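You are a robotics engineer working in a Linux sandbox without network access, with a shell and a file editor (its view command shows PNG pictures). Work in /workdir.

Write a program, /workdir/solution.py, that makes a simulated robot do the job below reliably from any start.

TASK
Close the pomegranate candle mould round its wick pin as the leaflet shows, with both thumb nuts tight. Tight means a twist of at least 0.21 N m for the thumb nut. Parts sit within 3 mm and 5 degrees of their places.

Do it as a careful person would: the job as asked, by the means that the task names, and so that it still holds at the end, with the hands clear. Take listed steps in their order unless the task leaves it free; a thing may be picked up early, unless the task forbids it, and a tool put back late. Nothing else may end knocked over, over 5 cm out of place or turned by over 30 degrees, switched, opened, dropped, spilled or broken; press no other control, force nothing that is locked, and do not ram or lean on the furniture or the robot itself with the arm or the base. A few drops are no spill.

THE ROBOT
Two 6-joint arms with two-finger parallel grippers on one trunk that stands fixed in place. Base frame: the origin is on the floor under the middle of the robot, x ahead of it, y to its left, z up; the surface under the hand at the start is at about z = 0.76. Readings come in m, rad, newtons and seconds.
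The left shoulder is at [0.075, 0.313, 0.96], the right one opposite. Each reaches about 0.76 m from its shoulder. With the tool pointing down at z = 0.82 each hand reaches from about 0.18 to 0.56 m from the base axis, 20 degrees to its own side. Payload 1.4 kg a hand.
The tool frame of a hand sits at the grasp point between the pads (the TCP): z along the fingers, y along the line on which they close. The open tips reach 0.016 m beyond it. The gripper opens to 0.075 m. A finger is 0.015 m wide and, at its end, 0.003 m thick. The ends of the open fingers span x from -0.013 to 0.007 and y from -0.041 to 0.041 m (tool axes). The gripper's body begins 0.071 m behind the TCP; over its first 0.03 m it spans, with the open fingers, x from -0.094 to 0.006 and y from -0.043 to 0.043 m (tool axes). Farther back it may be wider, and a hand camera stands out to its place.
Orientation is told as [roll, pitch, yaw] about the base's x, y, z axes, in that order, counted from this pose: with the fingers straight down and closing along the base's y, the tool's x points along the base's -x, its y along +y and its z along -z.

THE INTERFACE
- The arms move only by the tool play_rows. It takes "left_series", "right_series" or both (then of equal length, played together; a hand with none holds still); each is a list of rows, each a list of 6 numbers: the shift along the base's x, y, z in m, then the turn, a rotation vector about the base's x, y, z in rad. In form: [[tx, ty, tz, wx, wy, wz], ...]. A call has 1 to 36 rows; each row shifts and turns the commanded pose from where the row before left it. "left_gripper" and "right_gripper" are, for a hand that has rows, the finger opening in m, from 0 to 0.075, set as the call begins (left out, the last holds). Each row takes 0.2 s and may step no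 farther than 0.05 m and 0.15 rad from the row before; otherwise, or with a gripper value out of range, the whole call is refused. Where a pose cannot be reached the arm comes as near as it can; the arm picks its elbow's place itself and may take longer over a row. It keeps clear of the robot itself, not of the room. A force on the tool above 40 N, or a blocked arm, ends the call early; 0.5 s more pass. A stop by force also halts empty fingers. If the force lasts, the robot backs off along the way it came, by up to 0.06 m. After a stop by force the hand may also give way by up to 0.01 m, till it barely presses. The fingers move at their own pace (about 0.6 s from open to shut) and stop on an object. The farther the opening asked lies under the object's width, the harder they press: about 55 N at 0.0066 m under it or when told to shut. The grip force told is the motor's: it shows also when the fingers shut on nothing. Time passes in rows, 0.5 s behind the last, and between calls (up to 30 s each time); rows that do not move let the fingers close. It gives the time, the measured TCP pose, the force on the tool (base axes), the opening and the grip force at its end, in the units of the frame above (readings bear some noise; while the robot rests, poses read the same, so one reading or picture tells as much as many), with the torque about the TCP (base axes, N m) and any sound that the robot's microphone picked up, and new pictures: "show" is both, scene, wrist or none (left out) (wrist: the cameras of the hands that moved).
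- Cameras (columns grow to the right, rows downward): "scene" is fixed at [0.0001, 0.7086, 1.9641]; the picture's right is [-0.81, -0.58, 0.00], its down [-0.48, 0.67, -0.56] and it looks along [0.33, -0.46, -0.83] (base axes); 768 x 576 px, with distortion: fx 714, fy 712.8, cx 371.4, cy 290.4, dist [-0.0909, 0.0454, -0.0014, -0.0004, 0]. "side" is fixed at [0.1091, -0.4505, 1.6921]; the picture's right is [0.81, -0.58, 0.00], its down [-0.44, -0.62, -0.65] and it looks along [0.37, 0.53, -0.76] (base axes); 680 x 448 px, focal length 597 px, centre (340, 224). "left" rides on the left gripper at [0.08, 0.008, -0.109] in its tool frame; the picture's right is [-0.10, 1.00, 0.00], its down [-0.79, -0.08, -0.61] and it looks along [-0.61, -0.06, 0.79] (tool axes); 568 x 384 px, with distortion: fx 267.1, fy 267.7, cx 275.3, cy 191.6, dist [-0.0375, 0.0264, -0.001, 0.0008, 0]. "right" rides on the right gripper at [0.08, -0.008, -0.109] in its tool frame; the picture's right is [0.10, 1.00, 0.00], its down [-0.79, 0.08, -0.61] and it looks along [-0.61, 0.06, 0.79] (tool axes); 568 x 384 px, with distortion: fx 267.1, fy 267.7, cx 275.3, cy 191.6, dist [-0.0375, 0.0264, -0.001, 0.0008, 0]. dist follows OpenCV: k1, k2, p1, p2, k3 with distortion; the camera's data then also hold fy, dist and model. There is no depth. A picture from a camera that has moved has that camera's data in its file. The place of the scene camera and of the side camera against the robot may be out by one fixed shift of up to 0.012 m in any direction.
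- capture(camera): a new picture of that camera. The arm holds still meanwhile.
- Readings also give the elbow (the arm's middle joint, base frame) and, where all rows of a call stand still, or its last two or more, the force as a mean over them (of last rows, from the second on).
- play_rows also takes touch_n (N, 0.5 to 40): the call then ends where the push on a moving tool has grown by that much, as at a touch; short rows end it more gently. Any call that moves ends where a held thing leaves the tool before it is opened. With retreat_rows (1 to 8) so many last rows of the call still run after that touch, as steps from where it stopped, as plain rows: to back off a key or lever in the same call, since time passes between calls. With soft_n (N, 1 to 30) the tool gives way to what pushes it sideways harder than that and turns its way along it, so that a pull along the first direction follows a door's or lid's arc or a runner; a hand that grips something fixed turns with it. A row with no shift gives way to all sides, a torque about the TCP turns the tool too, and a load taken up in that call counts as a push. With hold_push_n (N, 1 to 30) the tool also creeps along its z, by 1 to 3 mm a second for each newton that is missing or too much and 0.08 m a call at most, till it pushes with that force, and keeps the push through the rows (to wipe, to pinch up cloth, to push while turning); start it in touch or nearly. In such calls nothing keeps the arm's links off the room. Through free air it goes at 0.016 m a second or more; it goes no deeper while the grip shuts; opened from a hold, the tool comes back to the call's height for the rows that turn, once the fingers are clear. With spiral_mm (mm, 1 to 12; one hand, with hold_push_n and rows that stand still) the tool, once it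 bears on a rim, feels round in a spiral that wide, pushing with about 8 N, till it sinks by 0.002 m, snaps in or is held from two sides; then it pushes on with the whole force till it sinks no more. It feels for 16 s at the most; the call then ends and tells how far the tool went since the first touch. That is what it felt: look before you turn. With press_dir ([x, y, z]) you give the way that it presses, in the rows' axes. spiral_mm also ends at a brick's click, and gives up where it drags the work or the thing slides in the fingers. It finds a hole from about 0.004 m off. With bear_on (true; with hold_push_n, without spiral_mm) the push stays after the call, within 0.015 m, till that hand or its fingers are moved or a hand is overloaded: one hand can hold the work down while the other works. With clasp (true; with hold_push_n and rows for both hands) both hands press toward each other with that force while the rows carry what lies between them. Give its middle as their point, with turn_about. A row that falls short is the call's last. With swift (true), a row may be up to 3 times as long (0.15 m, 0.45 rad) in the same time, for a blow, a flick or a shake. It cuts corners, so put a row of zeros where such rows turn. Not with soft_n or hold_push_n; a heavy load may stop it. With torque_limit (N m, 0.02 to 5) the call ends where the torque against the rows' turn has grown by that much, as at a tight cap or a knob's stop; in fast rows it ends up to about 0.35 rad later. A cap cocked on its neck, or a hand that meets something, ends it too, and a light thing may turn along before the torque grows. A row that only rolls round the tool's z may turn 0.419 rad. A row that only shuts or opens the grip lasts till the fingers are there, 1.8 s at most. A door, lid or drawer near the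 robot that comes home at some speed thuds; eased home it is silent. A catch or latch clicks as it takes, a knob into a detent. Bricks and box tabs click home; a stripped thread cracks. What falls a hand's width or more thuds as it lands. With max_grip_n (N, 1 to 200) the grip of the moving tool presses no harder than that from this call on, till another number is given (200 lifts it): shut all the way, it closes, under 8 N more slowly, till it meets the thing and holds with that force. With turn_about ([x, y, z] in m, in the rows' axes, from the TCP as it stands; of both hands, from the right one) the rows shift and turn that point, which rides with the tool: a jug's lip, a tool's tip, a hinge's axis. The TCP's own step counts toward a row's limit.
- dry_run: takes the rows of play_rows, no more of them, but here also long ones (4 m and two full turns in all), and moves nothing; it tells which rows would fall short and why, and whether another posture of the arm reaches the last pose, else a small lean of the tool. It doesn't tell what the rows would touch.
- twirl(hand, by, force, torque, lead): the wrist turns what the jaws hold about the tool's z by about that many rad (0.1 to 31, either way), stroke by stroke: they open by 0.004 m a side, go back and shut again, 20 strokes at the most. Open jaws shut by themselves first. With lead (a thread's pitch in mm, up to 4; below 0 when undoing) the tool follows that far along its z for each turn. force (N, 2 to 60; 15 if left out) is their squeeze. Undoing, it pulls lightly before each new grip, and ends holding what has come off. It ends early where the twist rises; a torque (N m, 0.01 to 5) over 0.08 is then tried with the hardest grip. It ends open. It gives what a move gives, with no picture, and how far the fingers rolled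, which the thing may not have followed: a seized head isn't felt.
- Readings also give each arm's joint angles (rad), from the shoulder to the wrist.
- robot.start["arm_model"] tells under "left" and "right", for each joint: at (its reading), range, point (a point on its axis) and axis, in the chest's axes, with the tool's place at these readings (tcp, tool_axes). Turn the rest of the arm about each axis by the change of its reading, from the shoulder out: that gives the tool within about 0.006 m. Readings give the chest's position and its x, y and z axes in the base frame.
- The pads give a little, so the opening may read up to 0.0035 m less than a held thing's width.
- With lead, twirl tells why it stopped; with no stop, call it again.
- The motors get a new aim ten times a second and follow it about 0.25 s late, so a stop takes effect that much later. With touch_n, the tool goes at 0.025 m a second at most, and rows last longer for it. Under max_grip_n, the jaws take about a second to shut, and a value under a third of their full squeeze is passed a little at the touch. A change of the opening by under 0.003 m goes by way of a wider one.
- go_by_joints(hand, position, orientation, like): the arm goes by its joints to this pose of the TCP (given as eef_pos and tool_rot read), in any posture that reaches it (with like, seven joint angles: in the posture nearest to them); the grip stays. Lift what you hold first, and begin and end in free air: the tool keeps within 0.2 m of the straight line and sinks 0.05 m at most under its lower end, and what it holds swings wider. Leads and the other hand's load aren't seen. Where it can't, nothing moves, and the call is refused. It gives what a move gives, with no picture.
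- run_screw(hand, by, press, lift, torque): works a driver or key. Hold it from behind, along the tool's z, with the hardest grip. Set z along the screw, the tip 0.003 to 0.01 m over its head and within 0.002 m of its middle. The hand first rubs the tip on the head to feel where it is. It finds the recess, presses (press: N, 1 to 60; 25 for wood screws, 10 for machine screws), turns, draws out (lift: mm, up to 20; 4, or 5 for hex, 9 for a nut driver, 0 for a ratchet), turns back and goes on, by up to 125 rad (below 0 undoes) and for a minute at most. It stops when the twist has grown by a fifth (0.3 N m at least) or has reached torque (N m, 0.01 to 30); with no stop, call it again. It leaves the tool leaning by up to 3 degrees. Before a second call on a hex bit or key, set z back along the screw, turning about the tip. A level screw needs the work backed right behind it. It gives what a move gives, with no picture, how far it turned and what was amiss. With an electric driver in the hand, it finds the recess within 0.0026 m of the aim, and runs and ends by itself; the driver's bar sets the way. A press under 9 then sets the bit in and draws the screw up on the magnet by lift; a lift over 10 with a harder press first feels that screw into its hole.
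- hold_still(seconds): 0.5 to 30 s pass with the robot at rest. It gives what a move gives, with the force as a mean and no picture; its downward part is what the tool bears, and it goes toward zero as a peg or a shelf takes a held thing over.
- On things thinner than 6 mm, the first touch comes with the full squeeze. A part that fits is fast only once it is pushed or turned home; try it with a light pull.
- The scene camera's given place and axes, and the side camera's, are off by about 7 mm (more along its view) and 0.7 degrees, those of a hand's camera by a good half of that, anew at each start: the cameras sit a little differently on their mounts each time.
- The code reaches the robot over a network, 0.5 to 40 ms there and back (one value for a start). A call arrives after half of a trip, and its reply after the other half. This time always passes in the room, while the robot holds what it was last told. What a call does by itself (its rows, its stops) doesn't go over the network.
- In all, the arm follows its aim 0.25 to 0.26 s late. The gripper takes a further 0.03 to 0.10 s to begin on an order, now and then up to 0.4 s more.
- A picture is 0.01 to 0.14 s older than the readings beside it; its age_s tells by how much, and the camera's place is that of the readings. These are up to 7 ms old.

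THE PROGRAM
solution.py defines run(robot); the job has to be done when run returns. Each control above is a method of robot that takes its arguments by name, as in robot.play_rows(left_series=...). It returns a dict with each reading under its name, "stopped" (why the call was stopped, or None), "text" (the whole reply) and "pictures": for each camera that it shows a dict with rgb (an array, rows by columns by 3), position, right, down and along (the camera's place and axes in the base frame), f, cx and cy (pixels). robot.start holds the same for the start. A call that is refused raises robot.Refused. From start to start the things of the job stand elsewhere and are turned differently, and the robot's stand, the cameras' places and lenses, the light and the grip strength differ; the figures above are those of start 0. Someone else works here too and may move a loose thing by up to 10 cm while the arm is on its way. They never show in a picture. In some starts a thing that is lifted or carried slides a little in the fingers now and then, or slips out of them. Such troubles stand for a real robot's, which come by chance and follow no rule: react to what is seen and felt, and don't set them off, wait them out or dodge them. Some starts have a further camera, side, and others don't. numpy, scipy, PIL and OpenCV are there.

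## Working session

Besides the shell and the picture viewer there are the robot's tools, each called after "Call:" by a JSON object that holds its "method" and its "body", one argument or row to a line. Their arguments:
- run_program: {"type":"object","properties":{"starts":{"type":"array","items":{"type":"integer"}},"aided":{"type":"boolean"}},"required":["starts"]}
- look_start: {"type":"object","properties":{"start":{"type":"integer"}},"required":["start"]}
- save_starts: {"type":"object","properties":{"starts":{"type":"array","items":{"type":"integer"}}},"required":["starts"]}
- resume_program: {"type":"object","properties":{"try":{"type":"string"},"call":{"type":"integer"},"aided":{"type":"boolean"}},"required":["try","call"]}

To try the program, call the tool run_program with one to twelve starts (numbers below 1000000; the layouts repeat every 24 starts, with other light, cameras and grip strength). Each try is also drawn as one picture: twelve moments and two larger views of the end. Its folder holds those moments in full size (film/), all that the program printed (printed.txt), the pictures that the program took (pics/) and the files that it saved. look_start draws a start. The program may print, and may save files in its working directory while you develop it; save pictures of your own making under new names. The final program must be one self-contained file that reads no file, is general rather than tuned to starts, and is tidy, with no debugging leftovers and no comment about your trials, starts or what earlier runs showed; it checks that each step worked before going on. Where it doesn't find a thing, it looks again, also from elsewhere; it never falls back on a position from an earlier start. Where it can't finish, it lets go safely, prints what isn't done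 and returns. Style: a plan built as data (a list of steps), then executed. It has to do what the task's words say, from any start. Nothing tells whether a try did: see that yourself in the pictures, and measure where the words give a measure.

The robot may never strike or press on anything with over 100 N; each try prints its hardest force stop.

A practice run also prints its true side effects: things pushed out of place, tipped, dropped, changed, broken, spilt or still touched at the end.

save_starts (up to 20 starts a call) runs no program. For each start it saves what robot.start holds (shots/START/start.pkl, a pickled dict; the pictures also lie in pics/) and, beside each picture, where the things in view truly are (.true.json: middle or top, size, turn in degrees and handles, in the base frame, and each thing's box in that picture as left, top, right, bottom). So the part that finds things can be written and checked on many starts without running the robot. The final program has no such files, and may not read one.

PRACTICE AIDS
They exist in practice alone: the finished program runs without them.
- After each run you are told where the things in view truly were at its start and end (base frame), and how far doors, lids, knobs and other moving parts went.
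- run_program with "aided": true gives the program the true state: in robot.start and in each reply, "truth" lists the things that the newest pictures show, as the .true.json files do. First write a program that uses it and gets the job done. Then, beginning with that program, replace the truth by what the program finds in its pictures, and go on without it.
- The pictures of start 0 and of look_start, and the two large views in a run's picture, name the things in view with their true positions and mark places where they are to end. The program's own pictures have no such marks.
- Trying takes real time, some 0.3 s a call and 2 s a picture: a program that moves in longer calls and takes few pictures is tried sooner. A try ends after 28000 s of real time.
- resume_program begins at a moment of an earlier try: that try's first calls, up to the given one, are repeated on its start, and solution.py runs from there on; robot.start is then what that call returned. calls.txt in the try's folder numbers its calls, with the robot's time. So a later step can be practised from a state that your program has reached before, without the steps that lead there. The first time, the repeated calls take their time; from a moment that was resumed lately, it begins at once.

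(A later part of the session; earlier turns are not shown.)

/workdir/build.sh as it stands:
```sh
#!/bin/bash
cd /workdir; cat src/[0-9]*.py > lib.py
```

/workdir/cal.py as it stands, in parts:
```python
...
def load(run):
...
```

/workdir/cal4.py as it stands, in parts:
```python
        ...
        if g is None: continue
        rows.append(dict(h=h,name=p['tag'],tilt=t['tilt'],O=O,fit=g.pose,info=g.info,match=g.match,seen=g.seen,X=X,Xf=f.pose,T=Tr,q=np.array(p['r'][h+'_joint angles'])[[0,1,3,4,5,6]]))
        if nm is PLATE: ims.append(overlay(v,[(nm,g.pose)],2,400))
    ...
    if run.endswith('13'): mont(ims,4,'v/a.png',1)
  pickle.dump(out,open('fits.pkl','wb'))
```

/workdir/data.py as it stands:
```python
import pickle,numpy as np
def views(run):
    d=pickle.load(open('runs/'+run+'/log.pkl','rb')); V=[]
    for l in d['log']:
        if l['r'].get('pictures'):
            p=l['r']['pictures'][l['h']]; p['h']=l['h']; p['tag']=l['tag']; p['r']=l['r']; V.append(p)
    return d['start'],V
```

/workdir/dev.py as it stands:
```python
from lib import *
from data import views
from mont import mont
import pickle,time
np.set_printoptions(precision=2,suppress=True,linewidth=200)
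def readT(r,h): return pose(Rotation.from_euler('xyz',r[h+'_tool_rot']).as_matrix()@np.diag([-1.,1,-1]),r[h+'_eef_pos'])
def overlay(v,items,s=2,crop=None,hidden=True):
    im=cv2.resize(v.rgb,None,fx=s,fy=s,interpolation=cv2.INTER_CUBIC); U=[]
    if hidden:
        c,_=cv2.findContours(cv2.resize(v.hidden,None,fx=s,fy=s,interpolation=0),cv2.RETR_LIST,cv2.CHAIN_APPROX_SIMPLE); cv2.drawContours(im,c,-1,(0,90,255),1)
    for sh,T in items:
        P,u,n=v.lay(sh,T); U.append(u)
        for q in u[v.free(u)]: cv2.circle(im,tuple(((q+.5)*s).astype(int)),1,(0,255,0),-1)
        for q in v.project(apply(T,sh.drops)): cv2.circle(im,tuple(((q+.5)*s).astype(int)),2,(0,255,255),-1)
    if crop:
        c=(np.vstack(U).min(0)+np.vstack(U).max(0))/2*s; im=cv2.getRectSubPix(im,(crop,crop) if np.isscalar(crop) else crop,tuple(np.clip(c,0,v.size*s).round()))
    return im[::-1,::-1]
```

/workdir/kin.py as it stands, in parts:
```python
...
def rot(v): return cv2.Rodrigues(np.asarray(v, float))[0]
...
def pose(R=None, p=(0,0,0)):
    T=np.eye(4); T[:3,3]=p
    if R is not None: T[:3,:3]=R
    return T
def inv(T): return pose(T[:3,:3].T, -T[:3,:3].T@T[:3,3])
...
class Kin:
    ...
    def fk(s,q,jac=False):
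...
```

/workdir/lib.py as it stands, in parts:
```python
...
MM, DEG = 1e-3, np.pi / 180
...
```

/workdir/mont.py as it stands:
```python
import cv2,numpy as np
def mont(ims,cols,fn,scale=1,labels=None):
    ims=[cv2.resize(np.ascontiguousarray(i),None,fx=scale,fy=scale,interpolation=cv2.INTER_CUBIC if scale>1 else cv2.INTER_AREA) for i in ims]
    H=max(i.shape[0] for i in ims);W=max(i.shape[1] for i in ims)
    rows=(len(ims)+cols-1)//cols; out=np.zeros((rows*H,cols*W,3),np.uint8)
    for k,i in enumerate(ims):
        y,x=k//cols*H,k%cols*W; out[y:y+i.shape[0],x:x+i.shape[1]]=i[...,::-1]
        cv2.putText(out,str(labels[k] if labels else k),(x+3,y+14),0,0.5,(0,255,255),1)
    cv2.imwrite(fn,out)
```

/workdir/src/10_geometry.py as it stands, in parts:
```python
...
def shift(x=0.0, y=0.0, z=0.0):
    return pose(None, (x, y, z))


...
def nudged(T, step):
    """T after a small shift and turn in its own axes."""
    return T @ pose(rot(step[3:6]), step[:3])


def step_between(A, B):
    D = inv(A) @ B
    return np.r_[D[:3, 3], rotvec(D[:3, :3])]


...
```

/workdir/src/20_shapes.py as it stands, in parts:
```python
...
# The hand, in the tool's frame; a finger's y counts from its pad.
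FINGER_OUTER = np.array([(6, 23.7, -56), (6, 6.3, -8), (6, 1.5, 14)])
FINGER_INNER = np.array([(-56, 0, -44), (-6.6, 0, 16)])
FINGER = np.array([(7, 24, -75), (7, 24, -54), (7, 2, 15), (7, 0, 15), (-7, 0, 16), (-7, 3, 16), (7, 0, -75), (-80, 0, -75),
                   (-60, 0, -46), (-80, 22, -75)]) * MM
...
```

View /workdir/v/a.png

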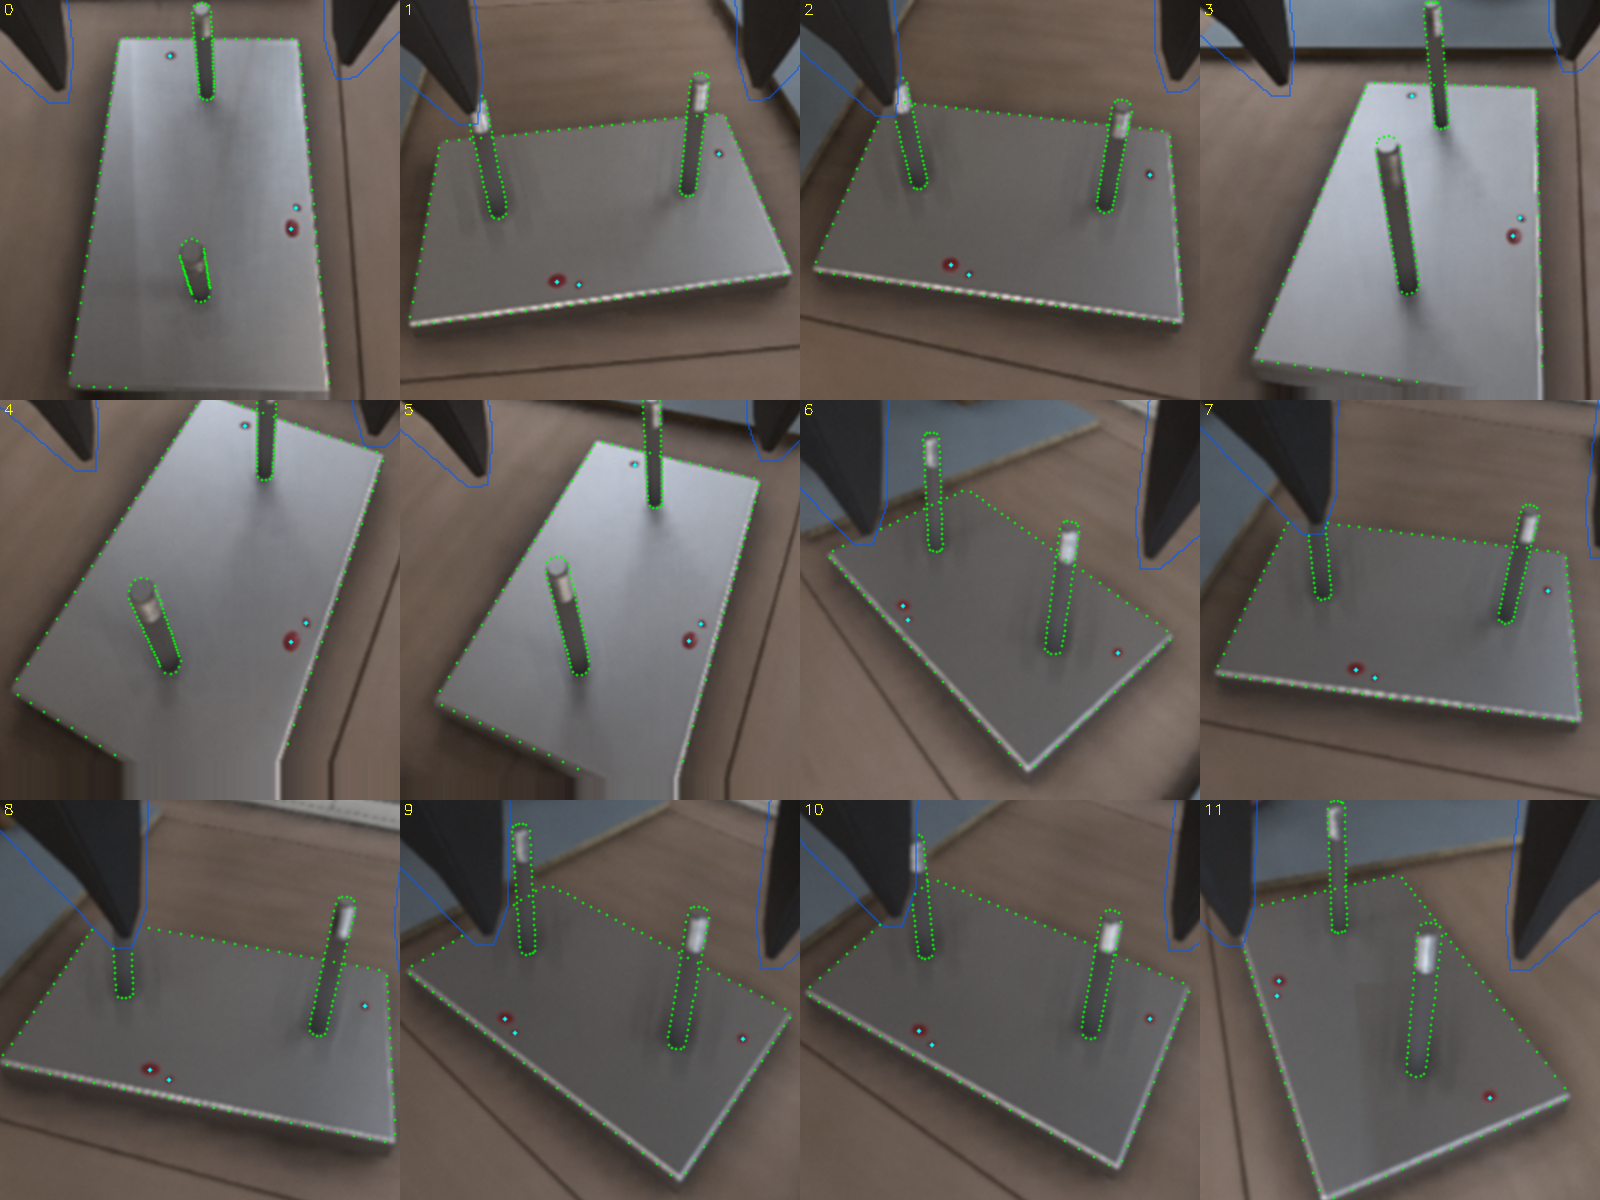

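```bash
cd /workdir; python3 - <<'E'
s=open('src/20_shapes.py').read()
s=s.replace("[(6, 23.7, -56), (6, 6.3, -8), (6, 1.5, 14)]","[(7, 24.6, -55.6), (6, 7.7, -12), (7.8, 1.1, 16)]").replace("[(-56, 0, -44), (-6.6, 0, 16)]","[(-56.2, 2.3, -42.8), (-5.4, -0.4, 15.6)]")
s=s.replace("(7, 24, -75), (7, 24, -54), (7, 2, 15), (7, 0, 15), (-7, 0, 16), (-7, 3, 16)","(7, 25, -75), (7, 25, -54), (7, 2, 16), (7, 0, 16), (-6, 0, 16), (-6, 2, 16)")
open('src/20_shapes.py','w').write(s)
E
./build.sh; python3 cal4.py >/dev/null; cat > cal5.py <<'E'
from dev import *
from kin import Kin
from scipy.optimize import least_squares
out=pickle.load(open('fits.pkl','rb'))
def model(K,r,x,mode):
    q=r['q']; F,J=K.fk(q,True); dq=np.r_[x[:5],0]
    if 'sag' in mode: dq[1:5]+=x[14:18]*J[2,1:5]/.3
    T=K.fk(q+dq)@inv(F)@r['T']
    T=shift(*x[11:14])@T
    if 'tilt' in mode: T=pose(rot([x[18],x[19],0])@T[:3,:3],T[:3,3])
    return nudged(T,x[5:11])
for mode in ('off','off sag','off sag tilt'):
  print(mode)
  for run,(st,rows) in out.items():
    rows=[r for r in rows if r['match']>.55]; K={h:Kin(st,h) for h in('left','right')}; names=sorted({r['name'] for r in rows}); N=20
    O={r['name']:r for r in rows}
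    def errs(x):
        E=[]
        for r in rows:
            xa=x[:N] if r['h']=='left' else x[N:2*N]; i=names.index(r['name']); Ob=nudged(r['O'],x[2*N+6*i:2*N+6*i+6])
            C=model(K[r['h']],r,xa,mode)@inv(r['Xf']); E.append(step_between(r['fit'],inv(C)@Ob))
        return np.array(E)
    sa=np.r_[[2*DEG]*5,[3*MM]*3,[2*DEG]*3,[5*MM]*3,[2*DEG]*4,[2*DEG]*2]
    so=np.concatenate([np.r_[[.5*MM]*3,[.1*DEG if O[n]['tilt']==0 else 10*DEG]*2,.4*DEG] for n in names]); sp=np.r_[sa,sa,so]
    r=least_squares(lambda x:np.r_[(errs(x)/np.r_[[.6*MM]*3,[.2*DEG]*3]).ravel(),x/sp],np.zeros(len(sp)),x_scale=sp,max_nfev=6)
    E=errs(r.x)
    for k,h in enumerate(('left','right')):
        e=E[[q['h']==h for q in rows]]; x=r.x[k*N:k*N+N]
        print(' ',run[4:],h[0],'rms',np.sqrt((e**2).mean(0))/np.r_[[MM]*3,[DEG]*3],'dq',(x[:5]/DEG).round(1),'tool',(x[5:8]/MM).round(1),(x[8:11]/DEG).round(1),'base',(x[11:14]/MM).round(1),*([(x[14:]/DEG).round(1)] if 'sag' in mode else []))
E
python3 cal5.py
```

```text
off
  start3 l rms [0.87 0.54 0.8  0.24 0.29 0.11] dq [-0.5 -0.4  0.9  1.4 -1.1] tool [-0.1  1.4 -4.3] [-0.5 -0.4  2.7] base [ 9.6 -0.1 -3.2]
  start3 r rms [0.8  0.76 0.58 0.3  0.24 0.13] dq [-0.2  0.2  0.3  2.7 -0.3] tool [-0.6  0.3 -3.8] [-0.4 -0.1  0.2] base [12.  -2.1 -4.3]
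  start5 l rms [0.39 0.27 0.43 0.11 0.13 0.17] dq [ 0.1 -0.6  1.   0.2 -0.1] tool [ 0.1  1.5 -0.2] [-0.2  0.5  1.4] base [4.8 0.7 0.1]
  start5 r rms [1.1  0.99 1.12 0.33 0.31 0.09] dq [ 0.9  0.7 -2.2  5.   0.6] tool [-0.2 -0.9 -3.2] [ 0.2  0.4 -0.2] base [ 13.9  -4.4 -10.5]
  start11 l rms [0.69 0.68 0.67 0.29 0.29 0.12] dq [-0.6  0.8 -0.1  2.  -1.1] tool [ 0.6 -1.5 -0.7] [-0.6 -0.2 -1. ] base [8.7 2.6 2.2]
  start11 r rms [0.71 0.42 0.59 0.27 0.3  0.12] dq [ 0.1 -0.5 -0.3 -3.8  1.4] tool [ 0.   0.7 -1.6] [ 0.1 -0.3  0.4] base [-18.8   3.6  -1.8]
  start13 l rms [0.47 0.35 0.56 0.17 0.08 0.13] dq [-0.3 -0.4  1.2 -3.4 -0.5] tool [ 0.6 -0.1 -3.7] [-0.8  0.2  1.3] base [-9.2 -0.6  2.5]
  start13 r rms [0.68 0.73 0.72 0.27 0.35 0.12] dq [-0.1  1.1 -0.2  3.9 -0.7] tool [ 0.  -1.2 -2.6] [ 0.1 -0.1 -2.5] base [17.8 -2.9 -2.1]
  start16 l rms [0.75 0.48 0.48 0.14 0.31 0.17] dq [-0.  -0.7  0.8 -2.   0.6] tool [ 1.1 -0.6  0.8] [-0.   0.4  0.2] base [-4.4 -0.2  1.5]
  start16 r rms [0.4  0.72 0.47 0.27 0.17 0.14] dq [ 0.5  0.4 -0.7  2.8  3.6] tool [-1.  -0.5 -3.2] [-0.1 -0.1 -1.1] base [ 5.7  6.8 -5.5]
off sag
  start3 l rms [0.81 0.58 0.78 0.21 0.23 0.12] dq [-0.7 -2.   0.3  2.4 -1.1] tool [ 0.9  1.7 -0.5] [-0.4 -0.4  2.8] base [ 8.8 -2.2 -4.8] [-1.1  0.3 -2.1 -0.9  0.  -0. ]
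  start3 r rms [0.77 0.77 0.55 0.28 0.16 0.11] dq [-0.2 -1.7  0.2  3.1 -0.3] tool [0.9 0.3 1.8] [-0.4 -0.1  0.1] base [12.3 -1.1 -2.2] [-1.   0.1 -2.  -2.4  0.  -0. ]
  start5 l rms [0.38 0.28 0.42 0.1  0.14 0.17] dq [ 0.1 -0.6  0.9  0.3 -0.1] tool [0.1 1.5 0.3] [-0.1  0.5  1.5] base [ 4.6  0.4 -0.2] [ 0.   0.1 -0.4 -0.2  0.   0. ]
  start5 r rms [1.14 0.85 1.11 0.3  0.3  0.08] dq [ 0.9 -0.4 -0.5  4.9  0.6] tool [ 0.3 -1.1 -0.9] [ 0.2  0.5 -0.1] base [ 14.7  -4.  -10.3] [-0.4  1.5 -1.6 -3.1 -0.  -0. ]
  start11 l rms [0.44 0.6  0.66 0.3  0.16 0.12] dq [-0.8 -1.  -0.5  2.4 -1. ] tool [ 0.9 -0.9  1. ] [-0.5 -0.2 -0.9] base [ 8.2 -0.2 -0.6] [-0.8 -0.4 -2.4 -0.8  0.   0. ]
  start11 r rms [0.71 0.39 0.54 0.27 0.29 0.12] dq [ 0.2 -2.1  0.7 -3.7  1.4] tool [ 0.2  0.6 -0.6] [ 0.  -0.3  0.4] base [-17.1   4.   -3.3] [-0.9  0.8 -1.   0.2 -0.   0. ]
  start13 l rms [0.41 0.25 0.41 0.17 0.07 0.13] dq [-0.3 -1.7  2.2 -3.4 -0.6] tool [ 0.8  0.1 -3.5] [-0.7  0.2  1.2] base [-8.7 -1.   0.8] [-0.9  0.8 -0.6 -0.6 -0.  -0. ]
  start13 r rms [0.5  0.42 0.43 0.12 0.26 0.12] dq [-0.9 -0.4 -2.5  4.7 -0.5] tool [ 0.3 -1.5  3.3] [-0.1  0.1 -3.3] base [11.6  1.4 -2.5] [-0.8 -1.6 -1.7 -1.   0.   0. ]
  start16 l rms [0.54 0.25 0.46 0.22 0.26 0.16] dq [-0.  -3.1  1.  -1.4  0.7] tool [ 0.2 -0.6  1.5] [-0.   0.3  0.3] base [-3.7 -1.3 -2. ] [-1.4  0.1 -1.2  2.2 -0.  -0. ]
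  start16 r rms [0.36 0.71 0.34 0.23 0.15 0.13] dq [ 0.4 -0.4 -1.7  2.9  3.6] tool [-0.  -0.7  0.9] [-0.1 -0.1 -1.2] base [ 4.2  7.8 -3.3] [-0.5 -1.  -0.5 -1.6  0.   0. ]
off sag tilt
  start3 l rms [0.79 0.51 0.8  0.23 0.2  0.12] dq [-0.6 -0.5 -0.2  2.8 -1.3] tool [ 0.7  1.6 -1. ] [-0.4 -0.3  2.7] base [ 9.3 -1.1 -2.6] [-0.4  0.2 -2.  -1.3 -0.  -1. ]
  start3 r rms [0.77 0.79 0.53 0.27 0.15 0.11] dq [-0.1 -0.2  0.2  3.2 -0.6] tool [0.8 0.4 1.1] [-0.4  0.   0.3] base [14.  -2.1  1.7] [-0.4  0.1 -1.3 -2.6  0.3 -0.9]
  start5 l rms [0.41 0.24 0.35 0.11 0.11 0.15] dq [-0.1 -0.   0.4  0.6 -0.5] tool [ 0.2  1.4 -0.1] [-0.2  0.4  1.6] base [4.6 0.3 1.2] [ 0.1 -0.3 -0.1 -0.2  0.1 -0.5]
  start5 r rms [1.09 0.83 1.14 0.28 0.21 0.13] dq [ 0.5 -0.1 -2.   5.1 -0.1] tool [-0.1 -1.1 -1.6] [ 0.1  0.6 -0.4] base [13.4 -3.2 -7. ] [-0.8  0.4 -1.3 -3.  -0.4 -1. ]
  start11 l rms [0.4  0.54 0.72 0.23 0.14 0.11] dq [-0.6  0.8 -0.2  2.4 -1.3] tool [ 0.1 -1.4 -0.3] [-0.5  0.1 -1.2] base [9.2 1.9 3.5] [-0.2 -0.  -2.2 -0.9 -0.3 -1.2]
  start11 r rms [0.72 0.35 0.59 0.26 0.3  0.11] dq [ 0.2 -1.2  0.2 -3.5  1.1] tool [ 0.1  0.6 -0.6] [ 0.  -0.3  0.5] base [-17.3   3.   -1.5] [-0.5  0.5 -0.8  0.2 -0.1 -0.8]
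  start13 l rms [0.41 0.23 0.42 0.15 0.07 0.12] dq [-0.2 -0.1  1.1 -2.6 -0.6] tool [ 0.5  0.3 -3.9] [-0.7  0.3  1.2] base [-9.5 -0.   1.9] [-0.2  0.7 -0.7 -0.9 -0.4 -0.8]
  start13 r rms [0.47 0.43 0.42 0.11 0.26 0.1 ] dq [-0.7  0.5 -2.4  4.6 -0.8] tool [ 0.2 -1.4  3.1] [-0.1  0.2 -3. ] base [12.9  0.4  0.4] [-0.5 -1.6 -1.2 -1.3  0.  -0.6]
  start16 l rms [0.55 0.41 0.56 0.1  0.14 0.17] dq [-0.  -0.2 -0.5 -0.6  0.6] tool [ 0.1 -0.5 -0.1] [0.  0.2 0.4] base [-4.9 -0.9  2.4] [-0.4 -0.2 -1.1  1.7 -0.3 -1.4]
  start16 r rms [0.22 0.6  0.29 0.23 0.15 0.15] dq [ 0.1  0.3 -1.6  2.3  2.5] tool [-0.  -0.7  1.5] [-0.3 -0.1 -1.2] base [ 2.6  5.7 -1.3] [-0.1 -1.2  0.1 -1.1 -1.1 -0.8]
```

```bash
cd /workdir; cat > cal5.py <<'E'
from dev import *
from kin import Kin
from scipy.optimize import least_squares
out=pickle.load(open('fits.pkl','rb'))
for run,(st,rows) in out.items():
    L=pickle.load(open('runs/'+run+'/log.pkl','rb'))['log']
    for r in rows:
        Q=[np.array(l['r'][r['h']+'_joint angles'])[[0,1,3,4,5,6]] for l in L]
        i=[k for k,q in enumerate(Q) if np.abs(q-r['q']).max()<1e-9][0]; r['dir']=np.clip((r['q']-Q[i-1])/.02,-1,1)
        K=Kin(st,r['h']); F,J=K.fk(r['q'],True); com=F[:3,:3]@[-.03,0,-.11]
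        r['tau']=np.array([(J[:3,j]+np.cross(J[3:,j],com))[2] for j in range(6)]); r['F']=F; r['K']=K
def model(r,x,g,mode):
    dq=np.r_[x[:5],0]
    if 'sag' in mode: dq-=g[:6]*r['tau']/.1
    if 'own' in mode: dq[1:5]-=x[14:18]*r['tau'][1:5]/.1
    if 'dir' in mode: dq-=g[6:12]*r['dir']
    if 'play' in mode: dq-=g[12:18]*np.tanh(r['tau']/.008)
    T=shift(*x[11:14])@r['K'].fk(r['q']+dq)@inv(r['F'])@r['T']
    return nudged(T,x[5:11])
import sys
for mode in sys.argv[1:]:
  print(mode); Hs=np.eye(18)/(1*DEG)**2; bs=np.zeros(18); store=[]
  for g in range(2):
   g=np.linalg.solve(Hs,bs); 
   for run,(st,rows) in out.items():
    rows=[r for r in rows if r['match']>.55]; names=sorted({r['name'] for r in rows}); N=18; O={r['name']:r for r in rows}
    def errs(x,g):
        E=[]
        for r in rows:
            xa=x[:N] if r['h']=='left' else x[N:2*N]; i=names.index(r['name']); Ob=nudged(r['O'],x[2*N+6*i:2*N+6*i+6])
            C=model(r,xa,g,mode)@inv(r['Xf']); E.append(step_between(r['fit'],inv(C)@Ob))
        return np.array(E)
    sa=np.r_[[3*DEG]*5,[3*MM]*3,[.5*DEG]*2,2*DEG,[20*MM]*3,[.3*DEG]*4]
    so=np.concatenate([np.r_[[.5*MM]*3,[.1*DEG if O[n]['tilt']==0 else 10*DEG]*2,.4*DEG] for n in names]); sp=np.r_[sa,sa,so]
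    W=np.r_[[.5*MM]*3,[.2*DEG]*3]
    r=least_squares(lambda x:np.r_[(errs(x,g)/W).ravel(),x/sp],np.zeros(len(sp)),x_scale=sp,max_nfev=4)
    E=errs(r.x,g)
    if len(store)<5:
        G=np.array([np.r_[((errs(r.x,g+1e-5*e)-E)/W).ravel()/1e-5,0*sp] for e in np.eye(18)]).T; G-=r.jac@np.linalg.lstsq(r.jac,G,rcond=None)[0]
        Hs=Hs+G.T@G; bs=bs-G.T@r.fun; store.append(1); continue
    store.append(E)
    if mode==sys.argv[-1]:
      for k,h in enumerate(('left','right')):
        e=E[[q['h']==h for q in rows]]; x=r.x[k*N:k*N+N]
        print(' ',run[4:],h[0],'rms',np.sqrt((e**2).mean(0))/np.r_[[MM]*3,[DEG]*3],'dq',(x[:5]/DEG).round(1),'tool',(x[5:8]/MM).round(1),(x[8:11]/DEG).round(1),'base',(x[11:14]/MM).round(1))
  print('  g',g/DEG,'RMS',np.sqrt((np.vstack(store[5:])**2).mean(0))/np.r_[[MM]*3,[DEG]*3])
E
python3 cal5.py off sag "sag own" "sag dir" "sag dir play"
```

```text
off
  g [0. 0. 0. 0. 0. 0. 0. 0. 0. 0. 0. 0. 0. 0. 0. 0. 0. 0.] RMS [0.75 0.62 0.67 0.28 0.3  0.13]
sag
  g [ 0.    0.38  0.18  1.    1.14 -0.08  0.    0.    0.    0.    0.    0.    0.    0.    0.    0.    0.    0.  ] RMS [0.68 0.59 0.61 0.24 0.24 0.13]
sag own
  g [ 0.    0.32  0.1   0.93  1.06 -0.08  0.    0.    0.    0.    0.    0.    0.    0.    0.    0.    0.    0.  ] RMS [0.67 0.58 0.59 0.24 0.23 0.13]
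sag dir
  g [ 0.    0.38  0.04  1.    1.33 -0.06  0.09  0.02 -0.02 -0.01  0.06  0.05  0.    0.    0.    0.    0.    0.  ] RMS [0.6  0.51 0.58 0.23 0.23 0.11]
sag dir play
  start3 l rms [0.53 0.46 0.76 0.2  0.25 0.09] dq [-0.7 -1.3  0.2  2.7 -1.1] tool [ 0.5  1.8 -1.8] [-0.4 -0.4  2.8] base [ 9.5 -2.4 -8. ]
  start3 r rms [0.79 0.55 0.45 0.26 0.16 0.13] dq [-0.2 -1.1 -0.   3.7 -0.3] tool [ 0.   0.4 -2.8] [-0.4 -0.1  0.1] base [ 13.1  -0.1 -10.5]
  start5 l rms [0.34 0.31 0.3  0.1  0.16 0.1 ] dq [ 0.3 -1.8  0.3  1.6  0.1] tool [-0.7  1.8  0.9] [0.  0.5 1.3] base [ 6.   0.6 -7.8]
  start5 r rms [1.05 0.7  1.08 0.32 0.32 0.11] dq [ 0.9 -0.4 -3.2  6.3  0.6] tool [-0.1 -1.  -5.3] [ 0.2  0.4 -0.1] base [ 15.7  -4.7 -21. ]
  start11 l rms [0.37 0.37 0.62 0.31 0.17 0.07] dq [-0.6 -0.6  0.7  2.2 -1.1] tool [ 0.8 -1.  -0.4] [-0.5 -0.3 -1. ] base [10.4  0.6 -2. ]
  start11 r rms [0.59 0.55 0.51 0.24 0.34 0.1 ] dq [-0.6 -1.1 -1.4 -2.6  1.4] tool [ 0.7 -0.1  1.7] [-0.1 -0.2 -0.2] base [-22.4   8.1  -7. ]
  start13 l rms [0.43 0.46 0.46 0.16 0.15 0.09] dq [-0.8 -1.1  0.1 -2.  -0.6] tool [ 0.8  0.3 -1.2] [-0.6  0.3  1.7] base [-11.7  -3.9  -3.5]
  start13 r rms [0.46 0.49 0.44 0.19 0.24 0.12] dq [-0.2 -0.5  0.2  4.6 -0.6] tool [ 0.1 -1.4  0.8] [ 0.  -0.1 -2.8] base [18.4 -0.2 -6. ]
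  start16 l rms [0.46 0.41 0.39 0.21 0.28 0.1 ] dq [-0.2 -1.6  0.6 -1.3  0.5] tool [ 1.1 -0.3  2.4] [-0.1  0.5  0.4] base [-4.9 -2.1 -2.2]
  start16 r rms [0.52 0.62 0.34 0.24 0.16 0.11] dq [ 0.4 -1.1 -0.4  3.3  3.6] tool [ 0.2 -0.6 -0.7] [-0.1 -0.1 -1.2] base [ 6.2  9.  -9.7]
  g [ 0.    0.4   0.04  0.87  0.21 -0.06  0.09  0.02 -0.02 -0.01  0.06  0.05  0.   -1.17 -0.31  0.04  0.14 -0.72] RMS [0.6  0.5  0.58 0.23 0.23 0.11]
```

```bash
cd /workdir && ls && cat src/00_head.py src/10_geometry.py src/20_shapes.py
```

```text
build.sh
cal.py
cal2.py
cal3.py
cal4.py
cal5.py
data.py
dev.py
ex1.py
ex_base.py
fing.py
fing2.py
fits.pkl
geo.py
kin.py
lib.py
mont.py
pics
runs
shots
solution.py
src
start0
tab.py
v
"""Close the pomegranate candle mould round its wick pin and tighten both thumb nuts."""
from collections import namedtuple

import cv2
import numpy as np
from numpy.linalg import norm
from scipy.spatial.transform import Rotation

MM, DEG = 1e-3, np.pi / 180
TABLE = 0.76


# ---------------------------------------------------------------- geometry

def rot(vector):
    return cv2.Rodrigues(np.asarray(vector, float))[0]


def rotvec(matrix):
    return Rotation.from_matrix(matrix).as_rotvec()


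def pose(matrix=None, point=(0, 0, 0)):
    result = np.eye(4)
    result[:3, 3] = point
    if matrix is not None:
        result[:3, :3] = matrix
    return result


def shift(x=0.0, y=0.0, z=0.0):
    return pose(None, (x, y, z))


def turn(x=0.0, y=0.0, z=0.0):
    return pose(rot((x, y, z)))


def inv(T):
    return pose(T[:3, :3].T, -T[:3, :3].T @ T[:3, 3])


def apply(T, points):
    return np.asarray(points, float) @ T[:3, :3].T + T[:3, 3]


def nudged(T, step):
    """T after a small shift and turn in its own axes."""
    return T @ pose(rot(step[3:6]), step[:3])


def step_between(A, B):
    D = inv(A) @ B
    return np.r_[D[:3, 3], rotvec(D[:3, :3])]


def blend(A, B, share):
    return pose(rot(share * rotvec(B[:3, :3] @ A[:3, :3].T)) @ A[:3, :3], A[:3, 3] + share * (B[:3, 3] - A[:3, 3]))


def unit(vector):
    return np.asarray(vector, float) / (norm(vector, axis=-1, keepdims=True) + 1e-12)


def heading(vector):
    return np.arctan2(vector[1], vector[0])


def tilt(T):
    return np.arccos(np.clip(T[2, 2], -1, 1))


def level(T):
    return shift(*T[:3, 3]) @ turn(z=heading(T[:3, 0]))


def stiffness(millimetres, degrees):
    """Information matrix of a pose that is known to within so much along and about its axes."""
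    spread = np.r_[np.ones(3) * millimetres * MM, np.ones(3) * degrees * DEG]
    return np.diag(spread ** -2.0)

# ---------------------------------------------------------------- the parts' shapes
# A shape's frame has its origin in the middle of its underside and z upward; sizes are in mm.
# An edge is a row of points with their directions.

def line(a, b, count):
    a, b = np.array(a, float), np.array(b, float)
    return np.c_[a + np.linspace(0, 1, count)[:, None] * (b - a), np.tile(unit(b - a), (count, 1))]


def ring(x, y, z, radius, count, facing=None, least=0.0):
    """A level circle, or only the part of it whose outside faces the given way."""
    angle = np.arange(count) * 2 * np.pi / count
    out = np.c_[np.cos(angle), np.sin(angle), 0 * angle]
    edge = np.c_[(x, y, z) + radius * out, np.cross((0, 0, 1), out)]
    return edge if facing is None else edge[out[:, :2] @ unit(facing[:2]) > least]


def rim(length, width, z, corner, count, eye=None):
    """A level rectangle without its corners, or only the sides that the eye looks at."""
    edges = [np.zeros((0, 6))]
    for sx, sy in ((1, 0), (-1, 0), (0, 1), (0, -1)):
        middle = np.array([sx * length, sy * width, z])
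        half = np.array([sy * (length - corner), sx * (width - corner), 0])
        if eye is None or (eye - middle) @ (sx, sy, 0) > 0.2 * abs(eye[2] - z):
            edges.append(line(middle - half, middle + half, int(count * norm(half) / length) + 2))
    return np.vstack(edges)


def flanks(x, radius, low, high, eye, count):
    """The two outlines of an upright rod."""
    side = radius * unit([-eye[1], eye[0] - x])
    return np.vstack([line((x + s[0], s[1], low), (x + s[0], s[1], high), count) for s in (side, -side)])


def box(length, width, low, high):
    return np.array([(x, y, z) for x in (length, -length) for y in (width, -width) for z in (low, high)]) * MM


PLATE_TOP, STUD_TOP, STUD_X = 12.0, 85.0, 46.2
LOWER_TOP, UPPER_TOP, SOCKET_TOP = 34.0, 30.0, 12.0
NUT_TOP, HOLDER_TOP, PIN_LENGTH = 18.0, 22.0, 85.0


def plate_edges(eye, low=PLATE_TOP):
    edges = [rim(80, 49.8, PLATE_TOP, 4, 26)]
    for x in (STUD_X, -STUD_X):
        to_eye = eye - (x, 0, 0)
        edges += [flanks(x, 3.9, low + 2, STUD_TOP - 3, eye, int((STUD_TOP - low) / 4) + 2),
                  ring(x, 0, STUD_TOP - 1, 3.4, 12, -to_eye, 0.3), ring(x, 0, low, 3.9, 12, to_eye, 0.3)]
    return edges


def half_edges(eye, top, hole, middle):
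    return [rim(61.1, 29, top, 6, 26), rim(61.1, 29, 0.8, 6, 14, eye), ring(STUD_X, 0, top, hole, 20),
            ring(-STUD_X, 0, top, hole, 20), ring(0, 0, top, middle, int(middle + 24))]


def nut_edges(eye):
    return [ring(0, 0, NUT_TOP, 4, 16), ring(0, 0, NUT_TOP - 0.5, 13.6, 40, -eye, -0.1), ring(0, 0, 8.5, 13.6, 40, eye, 0.1)]


def holder_edges(eye):
    return [rim(15, 15, HOLDER_TOP, 2, 10), rim(15, 15, 0, 2, 8, eye), ring(0, 0, HOLDER_TOP, 2.5, 8, eye, -0.5)]


Shape = namedtuple("Shape", "name edges drops hull")
NO_DROPS = np.zeros((0, 3))
PLATE = Shape("clamp plate", plate_edges,
              np.array([(-20.3, -38.9, PLATE_TOP), (-11.3, -41.8, PLATE_TOP), (68.4, 20.5, PLATE_TOP)]) * MM,
              box(80, 50, 0, PLATE_TOP))
LOWER = Shape("lower mould half", lambda eye: half_edges(eye, LOWER_TOP, 4.6, 23), NO_DROPS, box(61, 29, 0, LOWER_TOP))
UPPER = Shape("upper mould half", lambda eye: half_edges(eye, UPPER_TOP, 4.7, 12.2),
              np.array([(18.2, -11.8, UPPER_TOP), (22.1, -18.9, UPPER_TOP), (-17.1, 14.3, UPPER_TOP)]) * MM,
              box(61, 29, 0, UPPER_TOP))
NUT = Shape("thumb nut", nut_edges, NO_DROPS, np.vstack([ring(0, 0, z, r, 12)[:, :3] for z, r in ((0, 8), (8, 14), (NUT_TOP, 14))]) * MM)
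HOLDER = Shape("pin holder", holder_edges, NO_DROPS, box(15, 15, 0, HOLDER_TOP))

# The hand, in the tool's frame; a finger's y counts from its pad.
FINGER_OUTER = np.array([(7, 24.6, -55.6), (6, 7.7, -12), (7.8, 1.1, 16)])
FINGER_INNER = np.array([(-56.2, 2.3, -42.8), (-5.4, -0.4, 15.6)])
FINGER = np.array([(7, 25, -75), (7, 25, -54), (7, 2, 16), (7, 0, 16), (-6, 0, 16), (-6, 2, 16), (7, 0, -75), (-80, 0, -75),
                   (-60, 0, -46), (-80, 22, -75)]) * MM
PALM = np.array([(x, y, z) for x in (9, -94) for y in (46, -46) for z in (-66, -100)]) * MM


def finger_shape(opening):
    edges = []
    for side in (1, -1):
        outer, inner = ((points + (0, opening / 2 / MM, 0)) * (1, side, 1) for points in (FINGER_OUTER, FINGER_INNER))
        for a, b, first, count in ((outer[0], outer[1], 0.3, 12), (outer[1], outer[2], 0.1, 10), (inner[0], inner[1], 0.3, 14),
                                   (inner[1], outer[2], 0.2, 5)):
            edges.append(line(a + first * (b - a), a + 0.9 * (b - a), count))
    return Shape("fingers", lambda eye: edges, NO_DROPS, None)


def hand_hulls(opening):
    return [(FINGER + (0, opening / 2, 0)) * (1, side, 1) for side in (1, -1)] + [PALM]
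```

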